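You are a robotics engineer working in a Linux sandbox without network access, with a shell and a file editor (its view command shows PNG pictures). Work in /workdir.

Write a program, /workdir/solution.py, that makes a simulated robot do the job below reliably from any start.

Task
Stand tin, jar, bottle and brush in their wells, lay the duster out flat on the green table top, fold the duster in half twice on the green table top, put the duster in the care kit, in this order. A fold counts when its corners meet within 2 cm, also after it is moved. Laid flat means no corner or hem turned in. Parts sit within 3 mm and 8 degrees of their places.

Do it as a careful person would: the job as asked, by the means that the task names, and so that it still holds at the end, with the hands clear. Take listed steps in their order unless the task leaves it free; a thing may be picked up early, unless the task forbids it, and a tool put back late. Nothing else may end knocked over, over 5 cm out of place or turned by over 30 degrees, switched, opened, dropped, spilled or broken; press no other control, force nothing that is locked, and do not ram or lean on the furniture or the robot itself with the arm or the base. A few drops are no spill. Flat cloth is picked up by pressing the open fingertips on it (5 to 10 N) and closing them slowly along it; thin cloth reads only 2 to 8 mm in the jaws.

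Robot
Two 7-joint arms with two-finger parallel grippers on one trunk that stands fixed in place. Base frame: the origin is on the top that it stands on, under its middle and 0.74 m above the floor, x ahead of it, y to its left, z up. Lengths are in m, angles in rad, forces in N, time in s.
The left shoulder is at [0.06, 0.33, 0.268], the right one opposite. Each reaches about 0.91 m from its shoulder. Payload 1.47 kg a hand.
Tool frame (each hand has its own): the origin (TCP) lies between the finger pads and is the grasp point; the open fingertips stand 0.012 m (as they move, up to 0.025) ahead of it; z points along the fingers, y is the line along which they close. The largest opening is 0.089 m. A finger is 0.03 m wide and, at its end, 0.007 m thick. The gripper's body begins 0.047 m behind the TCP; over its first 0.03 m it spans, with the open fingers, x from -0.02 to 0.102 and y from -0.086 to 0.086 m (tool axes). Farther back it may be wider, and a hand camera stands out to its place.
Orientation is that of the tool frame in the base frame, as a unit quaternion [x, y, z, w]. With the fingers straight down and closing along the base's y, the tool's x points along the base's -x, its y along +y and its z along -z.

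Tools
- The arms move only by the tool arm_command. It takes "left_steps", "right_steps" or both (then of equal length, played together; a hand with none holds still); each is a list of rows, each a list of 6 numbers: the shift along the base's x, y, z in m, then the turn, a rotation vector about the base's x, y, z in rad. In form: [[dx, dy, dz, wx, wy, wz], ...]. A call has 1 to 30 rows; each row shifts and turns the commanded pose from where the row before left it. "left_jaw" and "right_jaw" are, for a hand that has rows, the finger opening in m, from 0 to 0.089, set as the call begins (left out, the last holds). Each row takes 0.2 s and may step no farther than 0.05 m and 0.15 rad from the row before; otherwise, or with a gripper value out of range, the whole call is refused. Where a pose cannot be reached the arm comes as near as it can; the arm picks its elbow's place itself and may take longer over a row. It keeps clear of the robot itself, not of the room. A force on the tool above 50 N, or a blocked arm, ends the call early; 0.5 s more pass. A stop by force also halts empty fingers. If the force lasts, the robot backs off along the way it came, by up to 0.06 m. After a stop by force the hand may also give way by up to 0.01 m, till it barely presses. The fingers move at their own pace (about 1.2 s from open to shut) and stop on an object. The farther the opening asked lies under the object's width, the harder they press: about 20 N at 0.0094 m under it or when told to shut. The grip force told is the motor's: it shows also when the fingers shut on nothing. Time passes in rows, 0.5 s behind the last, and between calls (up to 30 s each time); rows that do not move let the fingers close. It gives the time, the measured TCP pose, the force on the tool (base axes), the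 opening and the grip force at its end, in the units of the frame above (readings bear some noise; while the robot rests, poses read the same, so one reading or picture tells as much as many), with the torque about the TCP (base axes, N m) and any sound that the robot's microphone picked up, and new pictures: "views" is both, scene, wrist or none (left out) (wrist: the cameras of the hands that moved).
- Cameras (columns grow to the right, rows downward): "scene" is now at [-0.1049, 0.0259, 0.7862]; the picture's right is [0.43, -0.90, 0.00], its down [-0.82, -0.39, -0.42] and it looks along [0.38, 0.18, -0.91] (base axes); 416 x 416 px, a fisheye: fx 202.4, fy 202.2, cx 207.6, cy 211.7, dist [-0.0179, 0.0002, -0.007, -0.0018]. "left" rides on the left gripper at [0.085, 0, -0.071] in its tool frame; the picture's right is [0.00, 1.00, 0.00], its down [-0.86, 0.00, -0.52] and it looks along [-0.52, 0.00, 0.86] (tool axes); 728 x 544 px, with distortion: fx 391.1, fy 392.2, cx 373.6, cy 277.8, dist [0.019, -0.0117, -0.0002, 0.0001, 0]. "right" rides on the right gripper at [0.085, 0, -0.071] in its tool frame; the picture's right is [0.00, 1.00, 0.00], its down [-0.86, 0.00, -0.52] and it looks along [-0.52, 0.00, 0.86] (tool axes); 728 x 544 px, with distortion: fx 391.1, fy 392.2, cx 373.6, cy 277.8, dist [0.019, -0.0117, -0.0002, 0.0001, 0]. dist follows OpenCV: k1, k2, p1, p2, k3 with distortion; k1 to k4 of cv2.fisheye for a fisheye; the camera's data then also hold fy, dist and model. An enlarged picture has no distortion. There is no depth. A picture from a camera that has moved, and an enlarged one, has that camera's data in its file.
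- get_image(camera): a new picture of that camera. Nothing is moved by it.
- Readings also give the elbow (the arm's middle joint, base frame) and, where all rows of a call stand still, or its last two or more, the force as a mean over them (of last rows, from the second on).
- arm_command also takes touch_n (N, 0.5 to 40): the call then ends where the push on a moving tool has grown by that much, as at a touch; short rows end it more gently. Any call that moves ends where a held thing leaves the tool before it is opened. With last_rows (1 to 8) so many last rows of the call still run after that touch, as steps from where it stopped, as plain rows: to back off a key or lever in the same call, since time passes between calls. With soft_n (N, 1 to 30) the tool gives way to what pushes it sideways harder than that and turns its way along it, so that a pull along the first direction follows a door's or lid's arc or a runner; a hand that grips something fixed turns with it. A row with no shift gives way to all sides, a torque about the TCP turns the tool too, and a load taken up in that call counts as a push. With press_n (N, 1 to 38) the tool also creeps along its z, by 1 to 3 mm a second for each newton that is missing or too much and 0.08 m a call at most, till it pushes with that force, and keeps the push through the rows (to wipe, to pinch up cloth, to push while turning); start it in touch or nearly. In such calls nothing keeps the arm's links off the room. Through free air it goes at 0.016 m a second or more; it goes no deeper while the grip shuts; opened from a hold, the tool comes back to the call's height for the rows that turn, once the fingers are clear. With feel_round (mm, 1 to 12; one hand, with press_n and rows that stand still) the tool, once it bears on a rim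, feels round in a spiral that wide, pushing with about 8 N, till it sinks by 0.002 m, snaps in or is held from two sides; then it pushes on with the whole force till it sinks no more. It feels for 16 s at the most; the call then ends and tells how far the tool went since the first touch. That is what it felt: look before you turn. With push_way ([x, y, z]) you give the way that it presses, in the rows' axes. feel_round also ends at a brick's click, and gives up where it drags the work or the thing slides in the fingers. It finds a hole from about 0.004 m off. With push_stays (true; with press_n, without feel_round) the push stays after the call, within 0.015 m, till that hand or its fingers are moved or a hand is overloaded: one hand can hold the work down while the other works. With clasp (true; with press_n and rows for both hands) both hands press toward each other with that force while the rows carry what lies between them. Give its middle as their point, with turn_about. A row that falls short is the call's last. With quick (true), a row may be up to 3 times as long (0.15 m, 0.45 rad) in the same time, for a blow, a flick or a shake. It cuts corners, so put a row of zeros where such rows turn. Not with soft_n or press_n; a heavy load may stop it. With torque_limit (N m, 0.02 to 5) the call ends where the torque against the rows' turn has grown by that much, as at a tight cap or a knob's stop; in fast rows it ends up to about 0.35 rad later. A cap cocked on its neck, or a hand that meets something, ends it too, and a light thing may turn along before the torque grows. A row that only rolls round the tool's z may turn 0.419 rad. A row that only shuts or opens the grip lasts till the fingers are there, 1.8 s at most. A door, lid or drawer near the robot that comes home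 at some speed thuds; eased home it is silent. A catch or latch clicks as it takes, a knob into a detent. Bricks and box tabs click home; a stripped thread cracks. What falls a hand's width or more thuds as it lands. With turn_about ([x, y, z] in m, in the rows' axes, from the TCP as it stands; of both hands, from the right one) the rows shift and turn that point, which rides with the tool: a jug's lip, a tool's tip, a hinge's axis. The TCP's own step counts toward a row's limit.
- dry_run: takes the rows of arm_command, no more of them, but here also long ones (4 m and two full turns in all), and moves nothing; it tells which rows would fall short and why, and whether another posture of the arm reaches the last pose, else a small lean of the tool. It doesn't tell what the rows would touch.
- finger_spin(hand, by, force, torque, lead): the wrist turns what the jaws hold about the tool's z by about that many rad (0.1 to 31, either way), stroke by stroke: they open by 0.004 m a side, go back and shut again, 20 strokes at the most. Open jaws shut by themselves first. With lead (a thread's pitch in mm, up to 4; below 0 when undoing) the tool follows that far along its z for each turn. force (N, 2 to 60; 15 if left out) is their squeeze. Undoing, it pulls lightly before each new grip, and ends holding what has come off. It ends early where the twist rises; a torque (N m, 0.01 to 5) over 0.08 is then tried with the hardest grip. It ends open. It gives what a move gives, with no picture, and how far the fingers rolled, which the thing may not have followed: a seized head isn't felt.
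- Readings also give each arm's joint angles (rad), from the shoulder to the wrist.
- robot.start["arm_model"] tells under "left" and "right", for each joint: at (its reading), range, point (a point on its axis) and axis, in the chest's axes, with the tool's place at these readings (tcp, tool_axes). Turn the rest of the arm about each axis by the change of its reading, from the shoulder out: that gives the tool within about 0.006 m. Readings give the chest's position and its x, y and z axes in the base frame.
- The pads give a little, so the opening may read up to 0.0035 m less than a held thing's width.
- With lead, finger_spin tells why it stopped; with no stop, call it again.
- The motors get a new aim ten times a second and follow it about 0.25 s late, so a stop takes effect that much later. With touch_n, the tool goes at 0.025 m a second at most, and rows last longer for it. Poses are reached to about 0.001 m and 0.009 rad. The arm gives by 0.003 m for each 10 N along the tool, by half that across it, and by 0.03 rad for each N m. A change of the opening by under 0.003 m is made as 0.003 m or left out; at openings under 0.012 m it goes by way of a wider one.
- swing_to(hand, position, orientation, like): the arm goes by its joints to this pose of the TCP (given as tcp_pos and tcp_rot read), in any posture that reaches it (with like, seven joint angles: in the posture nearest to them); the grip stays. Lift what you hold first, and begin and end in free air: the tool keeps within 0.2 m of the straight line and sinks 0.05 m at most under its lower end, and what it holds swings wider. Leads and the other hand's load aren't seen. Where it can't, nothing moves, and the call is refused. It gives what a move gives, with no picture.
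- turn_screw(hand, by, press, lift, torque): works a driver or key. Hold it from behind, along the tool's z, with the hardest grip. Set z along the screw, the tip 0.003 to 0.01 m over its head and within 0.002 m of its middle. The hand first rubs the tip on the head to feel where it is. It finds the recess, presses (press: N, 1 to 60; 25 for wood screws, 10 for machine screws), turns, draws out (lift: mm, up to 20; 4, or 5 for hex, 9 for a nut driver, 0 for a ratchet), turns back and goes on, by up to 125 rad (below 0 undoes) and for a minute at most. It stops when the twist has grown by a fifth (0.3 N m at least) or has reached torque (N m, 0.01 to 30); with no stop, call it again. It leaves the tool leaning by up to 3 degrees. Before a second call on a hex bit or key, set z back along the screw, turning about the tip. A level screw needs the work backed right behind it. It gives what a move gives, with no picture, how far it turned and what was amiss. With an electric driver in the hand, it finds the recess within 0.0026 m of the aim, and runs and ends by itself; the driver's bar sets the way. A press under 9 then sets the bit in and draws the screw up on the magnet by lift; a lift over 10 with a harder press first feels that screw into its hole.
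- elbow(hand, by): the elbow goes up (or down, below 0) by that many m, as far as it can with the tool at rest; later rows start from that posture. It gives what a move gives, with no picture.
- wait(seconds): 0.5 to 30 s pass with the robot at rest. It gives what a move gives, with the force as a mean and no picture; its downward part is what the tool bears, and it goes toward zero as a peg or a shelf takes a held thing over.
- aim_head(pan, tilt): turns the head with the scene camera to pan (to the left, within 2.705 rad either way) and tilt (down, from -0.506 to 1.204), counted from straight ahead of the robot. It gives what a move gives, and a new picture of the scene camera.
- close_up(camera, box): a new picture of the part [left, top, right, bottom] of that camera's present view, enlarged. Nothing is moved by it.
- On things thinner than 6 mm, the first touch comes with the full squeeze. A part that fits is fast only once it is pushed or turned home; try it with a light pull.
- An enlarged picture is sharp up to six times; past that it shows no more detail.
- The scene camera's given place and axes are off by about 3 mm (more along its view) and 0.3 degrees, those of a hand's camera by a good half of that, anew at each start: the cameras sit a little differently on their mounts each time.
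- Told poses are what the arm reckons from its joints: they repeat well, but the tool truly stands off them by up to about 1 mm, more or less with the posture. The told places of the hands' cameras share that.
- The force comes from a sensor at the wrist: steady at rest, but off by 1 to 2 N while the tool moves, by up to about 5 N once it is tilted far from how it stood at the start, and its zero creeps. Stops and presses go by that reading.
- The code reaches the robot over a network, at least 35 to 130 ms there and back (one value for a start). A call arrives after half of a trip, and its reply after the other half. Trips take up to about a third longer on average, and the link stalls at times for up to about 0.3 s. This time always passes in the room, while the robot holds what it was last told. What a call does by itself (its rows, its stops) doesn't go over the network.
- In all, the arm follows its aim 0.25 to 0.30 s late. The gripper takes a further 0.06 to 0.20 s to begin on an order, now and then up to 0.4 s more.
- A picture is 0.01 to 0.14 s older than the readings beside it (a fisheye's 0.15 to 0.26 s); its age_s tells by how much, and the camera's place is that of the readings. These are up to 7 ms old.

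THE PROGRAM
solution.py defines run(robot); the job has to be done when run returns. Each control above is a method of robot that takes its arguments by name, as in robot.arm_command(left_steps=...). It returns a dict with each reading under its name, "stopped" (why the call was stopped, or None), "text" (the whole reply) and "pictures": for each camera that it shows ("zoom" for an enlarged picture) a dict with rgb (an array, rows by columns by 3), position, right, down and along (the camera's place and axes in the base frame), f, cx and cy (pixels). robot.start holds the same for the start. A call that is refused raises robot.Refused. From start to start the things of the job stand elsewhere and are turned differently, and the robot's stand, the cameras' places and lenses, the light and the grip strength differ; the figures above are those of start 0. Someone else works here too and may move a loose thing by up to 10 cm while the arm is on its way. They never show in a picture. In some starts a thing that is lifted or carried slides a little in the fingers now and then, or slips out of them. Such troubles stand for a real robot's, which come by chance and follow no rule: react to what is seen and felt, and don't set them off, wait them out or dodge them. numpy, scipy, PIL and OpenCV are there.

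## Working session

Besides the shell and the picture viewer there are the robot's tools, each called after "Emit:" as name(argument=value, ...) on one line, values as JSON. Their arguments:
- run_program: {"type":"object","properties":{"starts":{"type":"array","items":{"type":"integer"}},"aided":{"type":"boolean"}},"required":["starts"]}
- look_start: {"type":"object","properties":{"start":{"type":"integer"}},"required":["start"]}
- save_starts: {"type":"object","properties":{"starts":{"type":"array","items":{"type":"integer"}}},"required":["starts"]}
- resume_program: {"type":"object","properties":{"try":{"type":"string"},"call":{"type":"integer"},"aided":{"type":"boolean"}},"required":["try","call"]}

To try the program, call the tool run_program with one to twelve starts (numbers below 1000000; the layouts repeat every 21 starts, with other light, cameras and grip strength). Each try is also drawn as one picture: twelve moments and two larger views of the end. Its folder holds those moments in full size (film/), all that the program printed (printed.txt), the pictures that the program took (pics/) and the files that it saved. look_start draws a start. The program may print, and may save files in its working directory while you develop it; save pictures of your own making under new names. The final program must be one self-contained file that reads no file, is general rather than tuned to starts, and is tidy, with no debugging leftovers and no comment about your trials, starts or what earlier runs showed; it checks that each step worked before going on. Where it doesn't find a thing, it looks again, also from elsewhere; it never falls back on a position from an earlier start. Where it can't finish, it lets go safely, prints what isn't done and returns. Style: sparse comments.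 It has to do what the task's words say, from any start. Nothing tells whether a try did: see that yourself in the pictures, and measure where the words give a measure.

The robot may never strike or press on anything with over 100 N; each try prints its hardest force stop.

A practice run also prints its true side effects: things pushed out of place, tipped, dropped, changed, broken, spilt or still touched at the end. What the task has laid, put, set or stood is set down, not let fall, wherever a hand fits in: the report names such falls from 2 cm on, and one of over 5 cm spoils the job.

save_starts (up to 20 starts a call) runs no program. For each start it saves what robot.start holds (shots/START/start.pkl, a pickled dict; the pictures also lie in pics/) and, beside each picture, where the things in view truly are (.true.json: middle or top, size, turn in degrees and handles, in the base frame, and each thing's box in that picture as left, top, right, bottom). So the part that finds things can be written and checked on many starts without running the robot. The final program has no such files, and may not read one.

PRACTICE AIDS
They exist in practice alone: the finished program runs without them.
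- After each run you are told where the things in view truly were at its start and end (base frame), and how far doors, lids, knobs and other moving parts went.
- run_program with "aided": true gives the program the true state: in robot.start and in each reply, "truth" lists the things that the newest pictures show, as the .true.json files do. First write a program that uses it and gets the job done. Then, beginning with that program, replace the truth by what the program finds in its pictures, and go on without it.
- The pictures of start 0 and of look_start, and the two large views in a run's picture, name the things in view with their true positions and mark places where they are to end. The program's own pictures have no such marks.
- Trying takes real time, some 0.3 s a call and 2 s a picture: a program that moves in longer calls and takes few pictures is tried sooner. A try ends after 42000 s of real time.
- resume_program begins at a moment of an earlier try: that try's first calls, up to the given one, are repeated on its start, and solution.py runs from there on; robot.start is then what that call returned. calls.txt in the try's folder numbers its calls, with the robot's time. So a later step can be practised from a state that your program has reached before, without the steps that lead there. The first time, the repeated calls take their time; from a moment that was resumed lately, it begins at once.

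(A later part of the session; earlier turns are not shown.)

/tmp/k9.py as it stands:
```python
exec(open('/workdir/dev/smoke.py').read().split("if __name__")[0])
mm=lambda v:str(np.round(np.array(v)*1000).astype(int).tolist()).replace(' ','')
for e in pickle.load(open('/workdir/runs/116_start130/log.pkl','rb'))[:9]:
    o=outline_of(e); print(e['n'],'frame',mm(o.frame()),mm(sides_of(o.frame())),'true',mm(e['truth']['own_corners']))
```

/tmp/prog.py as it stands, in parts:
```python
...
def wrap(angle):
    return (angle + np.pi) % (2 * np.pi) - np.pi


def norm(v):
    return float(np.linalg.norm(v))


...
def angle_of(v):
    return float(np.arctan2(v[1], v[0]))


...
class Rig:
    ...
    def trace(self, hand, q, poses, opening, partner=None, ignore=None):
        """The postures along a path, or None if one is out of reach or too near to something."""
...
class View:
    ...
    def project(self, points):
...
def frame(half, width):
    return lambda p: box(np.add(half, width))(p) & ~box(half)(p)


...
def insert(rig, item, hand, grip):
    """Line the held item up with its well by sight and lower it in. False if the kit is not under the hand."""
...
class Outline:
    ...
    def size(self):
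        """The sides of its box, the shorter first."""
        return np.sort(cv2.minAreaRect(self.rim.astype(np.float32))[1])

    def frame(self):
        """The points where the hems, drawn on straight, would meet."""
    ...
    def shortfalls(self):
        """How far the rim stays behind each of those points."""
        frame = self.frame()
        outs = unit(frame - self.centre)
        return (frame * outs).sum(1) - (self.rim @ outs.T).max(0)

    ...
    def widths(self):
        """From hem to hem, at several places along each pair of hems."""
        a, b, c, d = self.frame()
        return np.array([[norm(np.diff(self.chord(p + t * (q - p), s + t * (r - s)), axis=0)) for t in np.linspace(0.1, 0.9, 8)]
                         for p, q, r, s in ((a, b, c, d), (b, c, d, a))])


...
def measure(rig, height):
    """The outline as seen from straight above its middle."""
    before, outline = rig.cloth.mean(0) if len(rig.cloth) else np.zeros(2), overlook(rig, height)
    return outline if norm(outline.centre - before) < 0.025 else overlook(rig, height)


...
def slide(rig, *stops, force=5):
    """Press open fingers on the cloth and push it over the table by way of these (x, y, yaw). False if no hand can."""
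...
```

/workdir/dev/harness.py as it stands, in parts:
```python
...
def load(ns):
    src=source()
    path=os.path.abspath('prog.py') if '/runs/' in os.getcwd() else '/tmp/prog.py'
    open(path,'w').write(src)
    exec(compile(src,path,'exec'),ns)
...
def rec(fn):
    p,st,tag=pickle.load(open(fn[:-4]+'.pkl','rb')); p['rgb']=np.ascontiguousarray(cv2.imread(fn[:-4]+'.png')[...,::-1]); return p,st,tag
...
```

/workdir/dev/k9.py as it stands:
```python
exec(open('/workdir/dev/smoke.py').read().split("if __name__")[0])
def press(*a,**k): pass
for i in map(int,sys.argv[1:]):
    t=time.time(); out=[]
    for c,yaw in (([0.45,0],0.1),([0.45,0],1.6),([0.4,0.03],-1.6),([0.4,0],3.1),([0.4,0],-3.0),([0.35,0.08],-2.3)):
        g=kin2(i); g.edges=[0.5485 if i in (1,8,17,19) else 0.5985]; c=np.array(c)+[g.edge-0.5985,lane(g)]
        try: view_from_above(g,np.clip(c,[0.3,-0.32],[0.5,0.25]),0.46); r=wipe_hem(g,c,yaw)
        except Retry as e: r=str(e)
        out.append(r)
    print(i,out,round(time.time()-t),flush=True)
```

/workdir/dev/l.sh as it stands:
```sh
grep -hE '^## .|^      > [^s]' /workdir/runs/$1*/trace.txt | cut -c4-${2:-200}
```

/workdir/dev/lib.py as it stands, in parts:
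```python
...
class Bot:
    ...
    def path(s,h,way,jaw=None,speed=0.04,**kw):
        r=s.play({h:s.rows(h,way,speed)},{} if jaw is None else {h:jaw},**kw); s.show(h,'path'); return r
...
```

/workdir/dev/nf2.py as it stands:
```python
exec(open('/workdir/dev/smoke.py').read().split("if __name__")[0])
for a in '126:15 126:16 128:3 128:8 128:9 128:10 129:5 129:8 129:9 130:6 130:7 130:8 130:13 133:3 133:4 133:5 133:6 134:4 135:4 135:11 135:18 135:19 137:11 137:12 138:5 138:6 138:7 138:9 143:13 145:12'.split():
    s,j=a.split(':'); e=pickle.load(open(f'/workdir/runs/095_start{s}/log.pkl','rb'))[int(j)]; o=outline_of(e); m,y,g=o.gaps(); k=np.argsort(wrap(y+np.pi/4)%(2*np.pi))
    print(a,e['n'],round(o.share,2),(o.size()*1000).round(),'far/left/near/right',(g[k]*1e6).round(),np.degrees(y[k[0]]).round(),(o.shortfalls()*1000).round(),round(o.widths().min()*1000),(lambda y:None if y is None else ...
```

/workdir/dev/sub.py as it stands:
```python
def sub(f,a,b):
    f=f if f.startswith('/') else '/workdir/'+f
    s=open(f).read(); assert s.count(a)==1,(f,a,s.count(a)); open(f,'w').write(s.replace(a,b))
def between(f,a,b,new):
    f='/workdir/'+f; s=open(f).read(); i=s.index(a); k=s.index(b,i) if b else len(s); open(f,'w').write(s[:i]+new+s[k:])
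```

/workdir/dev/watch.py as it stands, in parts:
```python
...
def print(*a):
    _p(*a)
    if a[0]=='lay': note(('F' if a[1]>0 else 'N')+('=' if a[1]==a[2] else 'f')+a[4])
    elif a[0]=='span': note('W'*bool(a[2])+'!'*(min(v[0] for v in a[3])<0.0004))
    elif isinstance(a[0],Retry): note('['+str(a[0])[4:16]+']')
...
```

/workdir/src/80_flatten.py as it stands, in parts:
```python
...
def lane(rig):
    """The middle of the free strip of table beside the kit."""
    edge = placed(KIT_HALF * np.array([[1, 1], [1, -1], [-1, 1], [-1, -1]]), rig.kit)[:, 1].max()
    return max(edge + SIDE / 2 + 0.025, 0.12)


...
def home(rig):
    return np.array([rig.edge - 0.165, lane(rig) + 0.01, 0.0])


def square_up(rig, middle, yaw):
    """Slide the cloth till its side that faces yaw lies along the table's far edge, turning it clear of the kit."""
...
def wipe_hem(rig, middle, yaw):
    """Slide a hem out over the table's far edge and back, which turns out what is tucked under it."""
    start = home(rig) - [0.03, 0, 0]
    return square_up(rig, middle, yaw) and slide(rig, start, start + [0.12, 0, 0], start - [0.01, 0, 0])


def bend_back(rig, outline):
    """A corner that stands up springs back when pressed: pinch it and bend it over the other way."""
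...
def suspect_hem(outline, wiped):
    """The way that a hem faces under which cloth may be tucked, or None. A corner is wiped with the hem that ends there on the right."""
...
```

```bash
cd /workdir; sh dev/l.sh 122; python dev/lshow.py 5 300 122
```

```text
look n=2 area 0.989 sides [286 250 289 283] 0.96 (array([-5., 18.,  4.,  4.]), array([269., 284.]), array([289., 294.]))
look n=4 area 0.991 sides [284 249 290 284] 0.96 (array([-5., 19.,  4.,  4.]), array([269., 283.]), array([290., 293.]))
wipe -1.58 [[311,273,7],[352,18,1],[596,-26,1],[594,268,4]]
look n=30 area 0.986 sides [286 286 272 281] 0.95 (array([ 4., -4., 11.,  4.]), array([282., 279.]), array([289., 288.]))
wipe 3.08 [[270,-2,6],[560,-9,2],[581,265,1],[298,283,4]]
look n=65 area 0.993 sides [285 278 282 280] 0.96 (array([-2., 13.,  4.,  3.]), array([283., 285.]), array([290., 292.]))
wipe -1.49 [[567,287,4],[281,249,1],[305,-31,1],[589,5,4]]
look n=91 area 0.965 sides [285 273 282 274] 0.93 (array([-2., 12.,  2.,  3.]), array([279., 278.]), array([287., 291.]))
True [[319,312,1],[272,26,1],[541,-35,2],[589,246,3]] [np.float64(0.5995), np.float64(0.5995), np.float64(0.5995), np.float64(0.599), np.float64(0.6005)]
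```

View /workdir/viz/m.png

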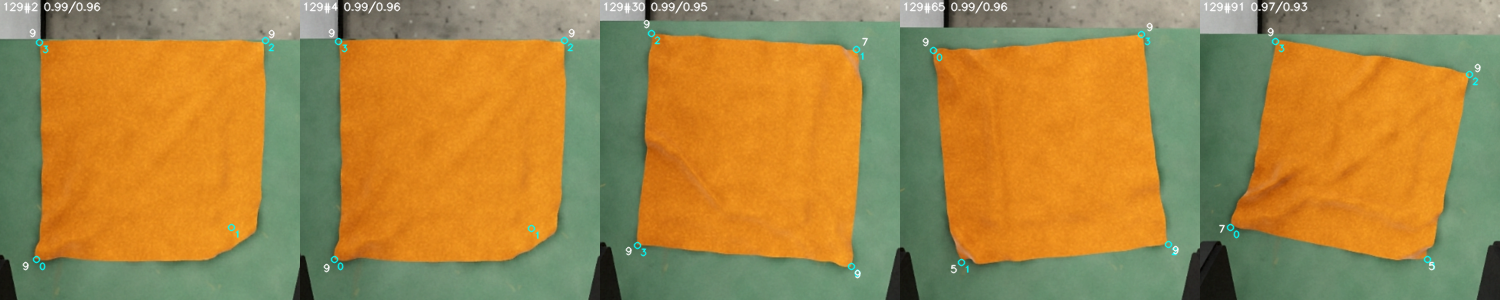

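```bash
cd /workdir; cat > /tmp/e.py <<'EOF'
import sys; sys.path.insert(0,'/workdir/dev')
from sub import *
f='src/80_flatten.py'
between(f,'def square_up','def wipe_hem','''def square_up(rig, middle, yaw):
    """Slide the cloth till its side that faces yaw lies along the table's far edge, turning it clear of the kit."""
    if abs(yaw) < 0.1 and norm(middle - home(rig)[:2]) < 0.012:
        return True
    turning = [[max(rig.edge - 0.205, 0.378), lane(rig) + 0.04, yaw * share] for share in (1, 0.5, 0)] * bool(abs(yaw) > 0.4)
    stops = [np.r_[middle, yaw], *turning, home(rig)]
    if not (slide(rig, *stops) or turning and all(slide(rig, *leg) for leg in (stops[:3], stops[2:]))):
        return False
    rig.cloth = home(rig)[None, :2]
    return True


''')
between(f,'def lies_flat','def lay_anew','''def suspect_hem(outline, wiped):
    """The way that a hem faces under which cloth may be tucked, or None. A corner is wiped with the hem that ends there on the right."""
    def fresh(yaw, spread):
        return (np.abs(wrap(yaw - wiped)) > spread).all()

    _, yaws, gaps = outline.gaps()
    hems = [(gap, yaw) for gap, yaw in zip(gaps, yaws) if fresh(yaw, 0.7) and gap > max(0.0008, 0.5 * gaps.max())]
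    hems = hems if outline.widths().min() < 0.277 else []
    corners = [(shortfall, angle_of(point - outline.centre)) for shortfall, point in zip(outline.shortfalls(), outline.frame())]
    corners = [(shortfall, way) for shortfall, way in corners if shortfall > 0.0065 and fresh(way, 1.2)]
    if corners and not (hems and max(hems)[0] > 0.002):
        return yaws[np.abs(wrap(yaws - max(corners)[1] - np.pi / 4)).argmin()]
    return max(hems)[1] if hems else None


def tidy(rig, outline, patience):
    """Turn out the hems and corners of a cloth that lies nearly flat; gives its outline and whether it is flat now."""
    wiped, bends = np.zeros(0), 0
    while outline.share > 0.86 and np.abs(outline.size() - SIDE + 0.006).max() < 0.032:
        yaw = suspect_hem(outline, wiped)
        if yaw is not None:
            if not wipe_hem(rig, outline.gaps()[0], yaw):
                break
            wiped = np.r_[wiped - yaw, 0.0]
        elif outline.shortfalls().max() > 0.0135:
            if bends > 1 or not bend_back(rig, outline):
                break
            bends += 1
        else:
            return outline, outline.share > 0.955 and outline.widths().min() > 0.275 - 0.002 * patience
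        outline = measure(rig, 0.46)
    return outline, False


''')
EOF
python /tmp/e.py; sed -i 's/,lies_flat(o,0.006,0.28))/,(o.shortfalls()*1000).round(),round(o.widths().min()*1000),(lambda y:None if y is None else round(np.degrees(y)))(suspect_hem(o,np.zeros(0))))/' dev/nf2.py; python dev/nf2.py; (python dev/k9.py 8 19 > /tmp/a.txt 2>&1 &) ; python dev/k9.py 1 17 5; sleep 3; cat /tmp/a.txt
```

```text
126:15 575 0.97 [289. 294.] far/left/near/right [1019. 1048.  459.  853.] -3.0 [ 8. -1. 16. -4.] 276 -3
126:16 603 1.0 [293. 294.] far/left/near/right [340. 299.  14. 176.] -1.0 [11.  4. 13. -1.] 283 -1
128:3 331 1.03 [296. 297.] far/left/near/right [  0. 459. 279.   0.] 2.0 [ 2.  3. -0.  5.] 284 None
128:8 504 0.94 [293. 294.] far/left/near/right [ 886. 4093. 2239. 1141.] 2.0 [ 9. 10. -1. -3.] 245 92
128:9 541 0.95 [289. 293.] far/left/near/right [ 533. 3256. 1699.  655.] 1.0 [ 4. 10.  4. -0.] 263 91
128:10 581 0.94 [294. 295.] far/left/near/right [1616.  524.    0. 4534.] 1.0 [12.  2. 21.  0.] 262 -89
129:5 287 1.0 [294. 299.] far/left/near/right [  11.  158. 1276. 1181.] -1.0 [-6. 17.  6.  3.] 270 -91
129:8 392 0.96 [291. 295.] far/left/near/right [1534.  988.  248. 1949.] -4.0 [2. 6. 2. 3.] 265 -94
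129:9 419 1.0 [294. 294.] far/left/near/right [461. 472. 184.  32.] 0.0 [4. 2. 4. 6.] 279 None
130:6 311 1.0 [296. 296.] far/left/near/right [ 40.  63. 821. 115.] -4.0 [ 1.  3. -1.  3.] 285 None
130:7 358 0.96 [294. 295.] far/left/near/right [1460.   25.   52. 4077.] 3.0 [-1.  4.  7.  4.] 256 -87
130:8 388 0.95 [295. 296.] far/left/near/right [1012. 1276. 2151. 2624.] 2.0 [-3. 19.  5. -3.] 264 -88
130:13 541 0.94 [290. 295.] far/left/near/right [2734. 1154. 1264. 2329.] -5.0 [-0.  8. -1. 14.] 257 -5
133:3 235 1.0 [293. 298.] far/left/near/right [268. 477. 932. 218.] -4.0 [-0. -5.  1.  1.] 283 None
133:4 274 0.99 [293. 294.] far/left/near/right [292. 403. 482. 288.] 2.0 [ 0. 15.  4.  2.] 280 -178
133:5 309 0.97 [295. 296.] far/left/near/right [  14.   16. 4072. 1325.] 1.0 [ 5.  5.  3. -2.] 258 -179
133:6 380 0.95 [295. 299.] far/left/near/right [ 263.   18. 4993. 1530.] -6.0 [11.  2. -4.  3.] 253 174
134:4 244 0.99 [295. 297.] far/left/near/right [ 601.  778. 1116.   76.] -4.0 [-6. -4. -0. 20.] 281 86
135:4 254 1.0 [294. 297.] far/left/near/right [  14.   58. 1402. 1494.] 1.0 [ 9.  1. 11.  4.] 264 -89
135:11 469 0.94 [287. 298.] far/left/near/right [3872. 1681. 1285. 1089.] -6.0 [ 3. 15.  8.  8.] 251 -6
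135:18 702 1.01 [297. 298.] far/left/near/right [401. 342. 628. 603.] -8.0 [5. 8. 2. 9.] 280 82
135:19 739 0.97 [283. 300.] far/left/near/right [ 430. 2092. 1490. 1312.] -0.0 [19.  4. 10.  6.] 256 90
137:11 452 0.95 [295. 295.] far/left/near/right [ 160.  130. 5085. 1732.] 1.0 [2. 5. 1. 4.] 249 -179
137:12 478 0.98 [288. 300.] far/left/near/right [ 331.  182. 2228.  644.] -6.0 [9. 0. 3. 1.] 275 174
138:5 319 0.94 [288. 294.] far/left/near/right [4198.  488.  772.  826.] -10.0 [ 1.  6. -1.  3.] 267 -10
138:6 349 1.01 [295. 297.] far/left/near/right [310. 261.  36.  47.] 1.0 [0. 3. 4. 4.] 285 None
138:7 398 0.95 [294. 294.] far/left/near/right [1931. 4766.    0.  184.] -1.0 [7. 6. 3. 3.] 248 89
138:9 479 0.99 [292. 295.] far/left/near/right [ 292.  430. 1156. 1217.] 1.0 [ 3. -0. 12. -1.] 268 -89
143:13 544 0.97 [294. 297.] far/left/near/right [  70.   79. 1577. 2909.] -1.0 [-4.  0.  7.  4.] 260 -91
145:12 516 0.98 [297. 298.] far/left/near/right [ 688. 2230.  972.  770.] -8.0 [ 7. 17.  0. -1.] 274 82
1 [True, True, True, True, True, True] 12
17 [True, True, True, True, True, True] 12
5 [True, True, True, True, True, True] 9
8 [True, True, True, True, True, False] 10
19 [True, True, True, True, True, False] 10
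```

```bash
cd /workdir; for r in 090_start112 090_start118 095_start126 060_start1 061_start8; do echo "=== $r"; grep -hE '^## ' runs/$r/trace.txt | grep -vE 'share|look n|pinched|span|lay ' | cut -c4-110 | head -28; done
```

```text
=== 090_start112
mount [ 0.1 -0.1  4.6 -0.7 -0.2 -0.1] 3 0.5276758117141005
took tin right 0.71 -0.15 0.074
the tin slipped from the fingers
the tin or the kit is not in sight
the tin or the kit is not in sight
the tin or the kit is not in sight
the tin or the kit is not in sight
the tin or the kit is not in sight
the tin or the kit is not in sight
the tin or the kit is not in sight
GIVEUP the tin is not in its well
items done n= 131
mount [ 1.1  2.6  2.3 -1.2  0.3  0.1] 3 0.6524001554313735
the left arm could meet the wall
GIVEUP the duster is not laid flat
=== 090_start118
mount [ 1.4 -0.9 -2.4 -0.4  1.   0.5] 3 0.7758647617891502
took tin right 0.88 0.0 0.074
the tin slipped from the fingers
took tin right 0.78 0.0 0.074
tin err [-0.12 -1.88 37.59] lean 0.0085 -2.351
tin err [ 0.34 -0.32 32.84] lean 0.0046 -2.349
tin err [ 0.4  -0.41 29.43] lean 0.0044 -2.349
tin err [ 0.41 -0.22 26.85] lean 0.0034 -2.349
depth 0.0123 [-0.5  0.2  0.3]
took jar right 0.2 0.0 0.063
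jar err [ 0.06 -0.66 37.82] lean 0.0072 -1.782
jar err [ 0.12 -0.44 32.61] lean 0.0014 -1.782
jar err [ 0.12 -0.74 29.38] lean 0.0004 -1.782
jar err [ 0.09 -0.29 26.85] lean 0.0014 -1.782
depth 0.0122 [-0.2 -0.1  0.2]
took bottle right 1.06 -0.45 0.056
took bottle right 0.75 0.0 0.056
the bottle slipped from the fingers
the bottle or the kit is not in sight
the bottle or the kit is not in sight
the bottle or the kit is not in sight
the bottle or the kit is not in sight
the bottle or the kit is not in sight
the bottle or the kit is not in sight
GIVEUP the bottle is not in its well
items done n= 183
mount [  0.6  -1.5  -3.3 -10.1   0.6   0.2] 3 4.343456482266608
the arms cannot make that move
=== 095_start126
mount [-0.3  1.8  2.1 -0.1  2.1  1.3] 3 0.6023973749073354
took tin right 1.12 0.0 0.074
the tin slipped from the fingers
the tin is not where it was
the tin is not where it was
the tin is not where it was
the tin is not where it was
the tin is not where it was
the tin is not where it was
the tin is not where it was
GIVEUP the tin is not in its well
items done n= 52
mount [-1.1  2.   0.1  1.7 -2.  -1.1] 2 0.6015882594478418
the arms cannot make that move
GIVEUP time
=== 060_start1
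mount [ 0.8 -1.7  0.1 -0.1  1.4  0.7] 3 0.6877278531160039
took tin right 1.11 0.0 0.074
tin err [ 0.49 -0.5  38.5 ] lean 0.0021 -2.68
tin err [ 0.64 -0.2  32.92] lean 0.0014 -2.678
tin err [ 0.98  0.6  28.92] lean 0.0013 -2.678
tin err [ 0.9   0.56 26.6 ] lean 0.0019 -2.678
tin err [ 0.57 -0.3  27.4 ] lean 0.0013 -2.678
depth 0.0122 [-0.4 -0.3  0.6]
took jar right 0.78 -0.45 0.063
took jar right 1.11 0.0 0.063
jar err [-1.2  -0.66 37.81] lean 0.0035 -2.665
jar err [ 0.26  0.24 32.54] lean 0.003 -2.663
jar err [ 0.22 -0.04 29.22] lean 0.0027 -2.663
depth 0.0118 [-0.4 -0.1  0.5]
took bottle right 0.84 -0.15 0.056
bottle err [-0.87 -0.37 38.09] lean 0.0008 2.327
bottle err [ 0.22 -0.14 33.71] lean 0.0017 2.326
bottle err [ 0.29 -0.09 29.43] lean 0.0026 2.326
depth 0.0119 [-0.2 -0.1  0.1]
took brush right 4.89 -0.45 0.056
took brush right 0.93 0.0 0.056
the brush slipped from the fingers
the brush or the kit is not in sight
the brush or the kit is not in sight
the brush or the kit is not in sight
the brush or the kit is not in sight
the brush or the kit is not in sight
the brush or the kit is not in sight
=== 061_start8
mount [-0.4  0.1  2.5  2.7  2.   1.3] 3 0.6647688043887565
the tin is not between the fingers
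took tin right 1.53 0.0 0.074
the tin slipped from the fingers
the tin or the kit is not in sight
the tin or the kit is not in sight
the tin or the kit is not in sight
the tin or the kit is not in sight
the tin or the kit is not in sight
the tin or the kit is not in sight
GIVEUP the tin is not in its well
```

```bash
cd /workdir; grep -c "slipped from the fingers" runs/0{49,5,6,7,8,9}*/trace.txt 2>/dev/null | grep -v ':0' | wc -l; for r in $(grep -lE "## the (tin|jar|bottle|brush) slipped" runs/*/trace.txt); do d=$(dirname $r); echo "== $d $(grep -E '## the (tin|jar|bottle|brush) slipped' $r | cut -d' ' -f3 | tr '\n' ' ') $(grep -cE 'GIVEUP the (tin|jar|bottle|brush)' $r)"; grep -B8 -m1 -E "## the (tin|jar|bottle|brush) slipped" $r | grep -vE "^      q" | grep -B2 -A1 -E "> " | cut -c1-190 | head -4; done 2>/dev/null | head -150; grep -lE "took tin" runs/*/trace.txt | wc -l
```

```text
8
== runs/011_start1 tin  0
## took tin right 1.1 0.0 0.074
[11 t=23.4 20s] arm_command {} R n=22 p=[0.2101, -0.108, 0.0778] F=[0.0, 0.2, -0.4] o=0.042/0.1
      > stopped in row 6 (right hand): the held thing left the tool; the commanded pose is now the measured one
[12 t=24.8 21s] arm_command {} R n=4 p=[0.2099, -0.1079, 0.1499] F=[-0.3, -0.1, -0.2] o=0.042/0.0
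== runs/060_start1 brush  1
## took brush right 0.93 0.0 0.056
[111 t=173.8 165s] arm_command {} R n=30 p=[0.2435, -0.1209, 0.0833] F=[-0.6, -0.2, 0.0] o=0.024/0.1
      > stopped in row 7 (right hand): the held thing left the tool; the commanded pose is now the measured one
[112 t=175.2 166s] arm_command {} R n=4 p=[0.2433, -0.1211, 0.15] F=[0.0, -0.5, -0.4] o=0.024/0.1
== runs/061_start8 tin  1
## took tin right 1.53 0.0 0.074
[25 t=51.7 51s] arm_command {} R n=22 p=[0.2778, -0.1285, 0.0781] F=[0.0, 0.5, -0.1] o=0.042/0.0
      > stopped in row 12 (right hand): the held thing left the tool; the commanded pose is now the measured one
[26 t=53.2 52s] arm_command {} R n=4 p=[0.2772, -0.1287, 0.1501] F=[0.2, 0.0, 0.5] o=0.042/0.1
== runs/090_start112 tin  1
## took tin right 0.71 -0.15 0.074
[18 t=36.2 49s] arm_command {} R n=17 p=[0.3177, -0.229, 0.0768] F=[0.1, 0.0, 0.1] o=0.042/0.0
      > stopped in row 10 (right hand): the held thing left the tool; the commanded pose is now the measured one
[19 t=37.6 51s] arm_command {} R n=4 p=[0.3174, -0.229, 0.1501] F=[0.1, 0.0, 0.1] o=0.042/0.0
== runs/090_start118 tin bottle  1
## took tin right 0.88 0.0 0.074
[17 t=39.5 49s] arm_command {} R n=23 p=[0.2904, -0.1001, 0.0777] F=[0.1, 0.2, 0.1] o=0.042/0.1
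      > stopped in row 6 (right hand): the held thing left the tool; the commanded pose is now the measured one
[18 t=41.0 50s] arm_command {} R n=4 p=[0.2899, -0.1001, 0.1504] F=[0.4, 0.1, -0.4] o=0.042/0.0
== runs/095_start126 tin  1
## took tin right 1.12 0.0 0.074
[21 t=43.6 59s] arm_command {} R n=30 p=[0.4332, -0.1665, 0.0782] F=[0.3, -1.2, 1.3] o=0.0422/0.0
      > stopped in row 21 (right hand): the held thing left the tool; the commanded pose is now the measured one
[22 t=45.1 60s] arm_command {} R n=4 p=[0.432, -0.1654, 0.1497] F=[0.0, 0.0, -0.2] o=0.0422/0.0
== runs/095_start131 tin  0
## took tin right 1.17 0.0 0.074
[17 t=39.4 54s] arm_command {} R n=24 p=[0.3606, -0.097, 0.0779] F=[-0.1, 0.1, -0.2] o=0.0419/0.0
      > stopped in row 14 (right hand): the held thing left the tool; the commanded pose is now the measured one
[18 t=40.8 55s] arm_command {} R n=4 p=[0.3603, -0.0975, 0.1499] F=[-0.1, -0.1, -0.4] o=0.0419/0.1
== runs/095_start133 tin  0
## took tin right 1.02 -0.15 0.074
[19 t=46.4 70s] arm_command {} R n=24 p=[0.3305, -0.2083, 0.0766] F=[-0.1, 0.0, -0.2] o=0.0422/0.1
      > stopped in row 15 (right hand): the held thing left the tool; the commanded pose is now the measured one
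[20 t=47.9 71s] arm_command {} R n=4 p=[0.3303, -0.2082, 0.1504] F=[0.1, -0.2, -0.2] o=0.0422/0.0
== runs/095_start137 tin tin jar  0
## took tin right 1.12 0.0 0.074
[19 t=44.3 59s] arm_command {} R n=30 p=[0.49, -0.2934, 0.0757] F=[-0.2, -0.3, -0.2] o=0.042/0.0
      > stopped in row 29 (right hand): the held thing left the tool; the commanded pose is now the measured one
[20 t=45.7 60s] arm_command {} R n=4 p=[0.4901, -0.2936, 0.1503] F=[-0.1, 0.2, -0.2] o=0.042/0.2
69
```

```bash
cd /workdir; cat > dev/tip.py <<'EOF'
import sys,glob,re; sys.path.insert(0,'/workdir/dev')
import harness,cv2,numpy as np
harness.load(globals())
T=[]
for d,name in (('060_start1','brush'),('061_start8','tin'),('090_start112','tin'),('090_start118','bottle'),('095_start126','tin'),('095_start131','tin'),('095_start133','tin'),('095_start137','tin')):
    tr=open(f'/workdir/runs/{d}/trace.txt').read(); i=tr.index(f'## the {name} slipped'); n=int(re.findall(r'\n\[(\d+) ',tr[:i])[-1])
    fs=[f for f in sorted(glob.glob(f'/workdir/runs/{d}/rec/*.png')) if int(f.split('/')[-1][:3])>n][:2]
    for f in fs:
        p,st,_=harness.rec(f); v=View(p); t=[t for t in st['truth'] if name in t['name']]
        if not t: print(d,'not in view'); T.append(np.zeros((300,300,3),np.uint8)); continue
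        t=t[0]; print(d,f[-13:],{k:v_ for k,v_ in t.items() if k not in('box',)}); u=v.project(np.array(t['centre'])); h=int(0.07*391/norm(v.eye-t['centre']))
        im=cv2.getRectSubPix(p['rgb'][...,::-1].copy(),(2*h,2*h),tuple(map(float,u))); im=cv2.resize(im,(300,300),interpolation=cv2.INTER_CUBIC); cv2.putText(im,d,(2,14),0,0.5,(255,255,255),1); T.append(im)
T+=[T[0]*0]*(-len(T)%6); cv2.imwrite('/workdir/viz/m.png',np.vstack([np.hstack(T[i:i+6]) for i in range(0,len(T),6)]))
EOF
python dev/tip.py; cat runs/090_start112/printed.txt | head -5
```

```text
060_start1 114_right.png {'name': 'horsehair brush', 'centre': [0.187, -0.087, 0.017], 'size': [0.034, 0.075, 0.036], 'yaw': -60.0, 'tilt': 90, 'foot_top_z': [0.0, 0.034]}
060_start1 116_right.png {'name': 'horsehair brush', 'centre': [0.187, -0.087, 0.017], 'size': [0.034, 0.075, 0.036], 'yaw': -60.0, 'tilt': 90, 'foot_top_z': [0.0, 0.034]}
061_start8 028_right.png {'name': 'balm tin', 'centre': [0.248, -0.083, 0.025], 'size': [0.052, 0.052, 0.028], 'yaw': -104.0, 'tilt': 84, 'foot_top_z': [-0.006, 0.057]}
061_start8 030_right.png {'name': 'balm tin', 'centre': [0.248, -0.083, 0.025], 'size': [0.052, 0.052, 0.028], 'yaw': -104.0, 'tilt': 84, 'foot_top_z': [-0.006, 0.057]}
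090_start112 021_right.png {'name': 'balm tin', 'centre': [0.296, -0.279, 0.025], 'size': [0.052, 0.052, 0.028], 'yaw': -132.0, 'tilt': 84, 'foot_top_z': [-0.012, 0.063]}
090_start112 023_right.png {'name': 'balm tin', 'centre': [0.296, -0.279, 0.025], 'size': [0.052, 0.052, 0.028], 'yaw': -132.0, 'tilt': 84, 'foot_top_z': [-0.012, 0.063]}
090_start118 089_right.png {'name': 'lotion bottle', 'centre': [0.316, -0.358, 0.017], 'size': [0.034, 0.034, 0.084], 'yaw': -165.0, 'tilt': 90, 'foot_top_z': [0.0, 0.034]}
090_start118 091_right.png {'name': 'lotion bottle', 'centre': [0.316, -0.358, 0.017], 'size': [0.034, 0.034, 0.084], 'yaw': -165.0, 'tilt': 90, 'foot_top_z': [0.0, 0.034]}
095_start126 024_right.png {'name': 'balm tin', 'centre': [0.43, -0.147, 0.031], 'size': [0.052, 0.052, 0.028], 'yaw': 173.0, 'tilt': 39, 'foot_top_z': [0.001, 0.06]}
095_start126 026_right.png {'name': 'balm tin', 'centre': [0.43, -0.147, 0.031], 'size': [0.052, 0.052, 0.028], 'yaw': 173.0, 'tilt': 39, 'foot_top_z': [0.001, 0.06]}
095_start131 020_right.png {'name': 'balm tin', 'centre': [0.302, -0.033, 0.014], 'size': [0.052, 0.052, 0.028], 'yaw': 4.0, 'tilt': 0, 'foot_top_z': [0.0, 0.028]}
095_start131 022_right.png {'name': 'balm tin', 'centre': [0.302, -0.033, 0.014], 'size': [0.052, 0.052, 0.028], 'yaw': 4.0, 'tilt': 0, 'foot_top_z': [0.0, 0.028]}
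095_start133 022_right.png {'name': 'balm tin', 'centre': [0.307, -0.236, 0.014], 'size': [0.052, 0.052, 0.028], 'yaw': -13.0, 'tilt': 0, 'foot_top_z': [0.0, 0.028]}
095_start133 024_right.png {'name': 'balm tin', 'centre': [0.307, -0.236, 0.014], 'size': [0.052, 0.052, 0.028], 'yaw': -13.0, 'tilt': 0, 'foot_top_z': [0.0, 0.028]}
095_start137 022_right.png {'name': 'balm tin', 'centre': [0.469, -0.244, 0.019], 'size': [0.052, 0.052, 0.028], 'yaw': 4.0, 'tilt': 0, 'foot_top_z': [0.005, 0.033]}
095_start137 024_right.png {'name': 'balm tin', 'centre': [0.469, -0.244, 0.019], 'size': [0.052, 0.052, 0.028], 'yaw': 4.0, 'tilt': 0, 'foot_top_z': [0.005, 0.033]}
```

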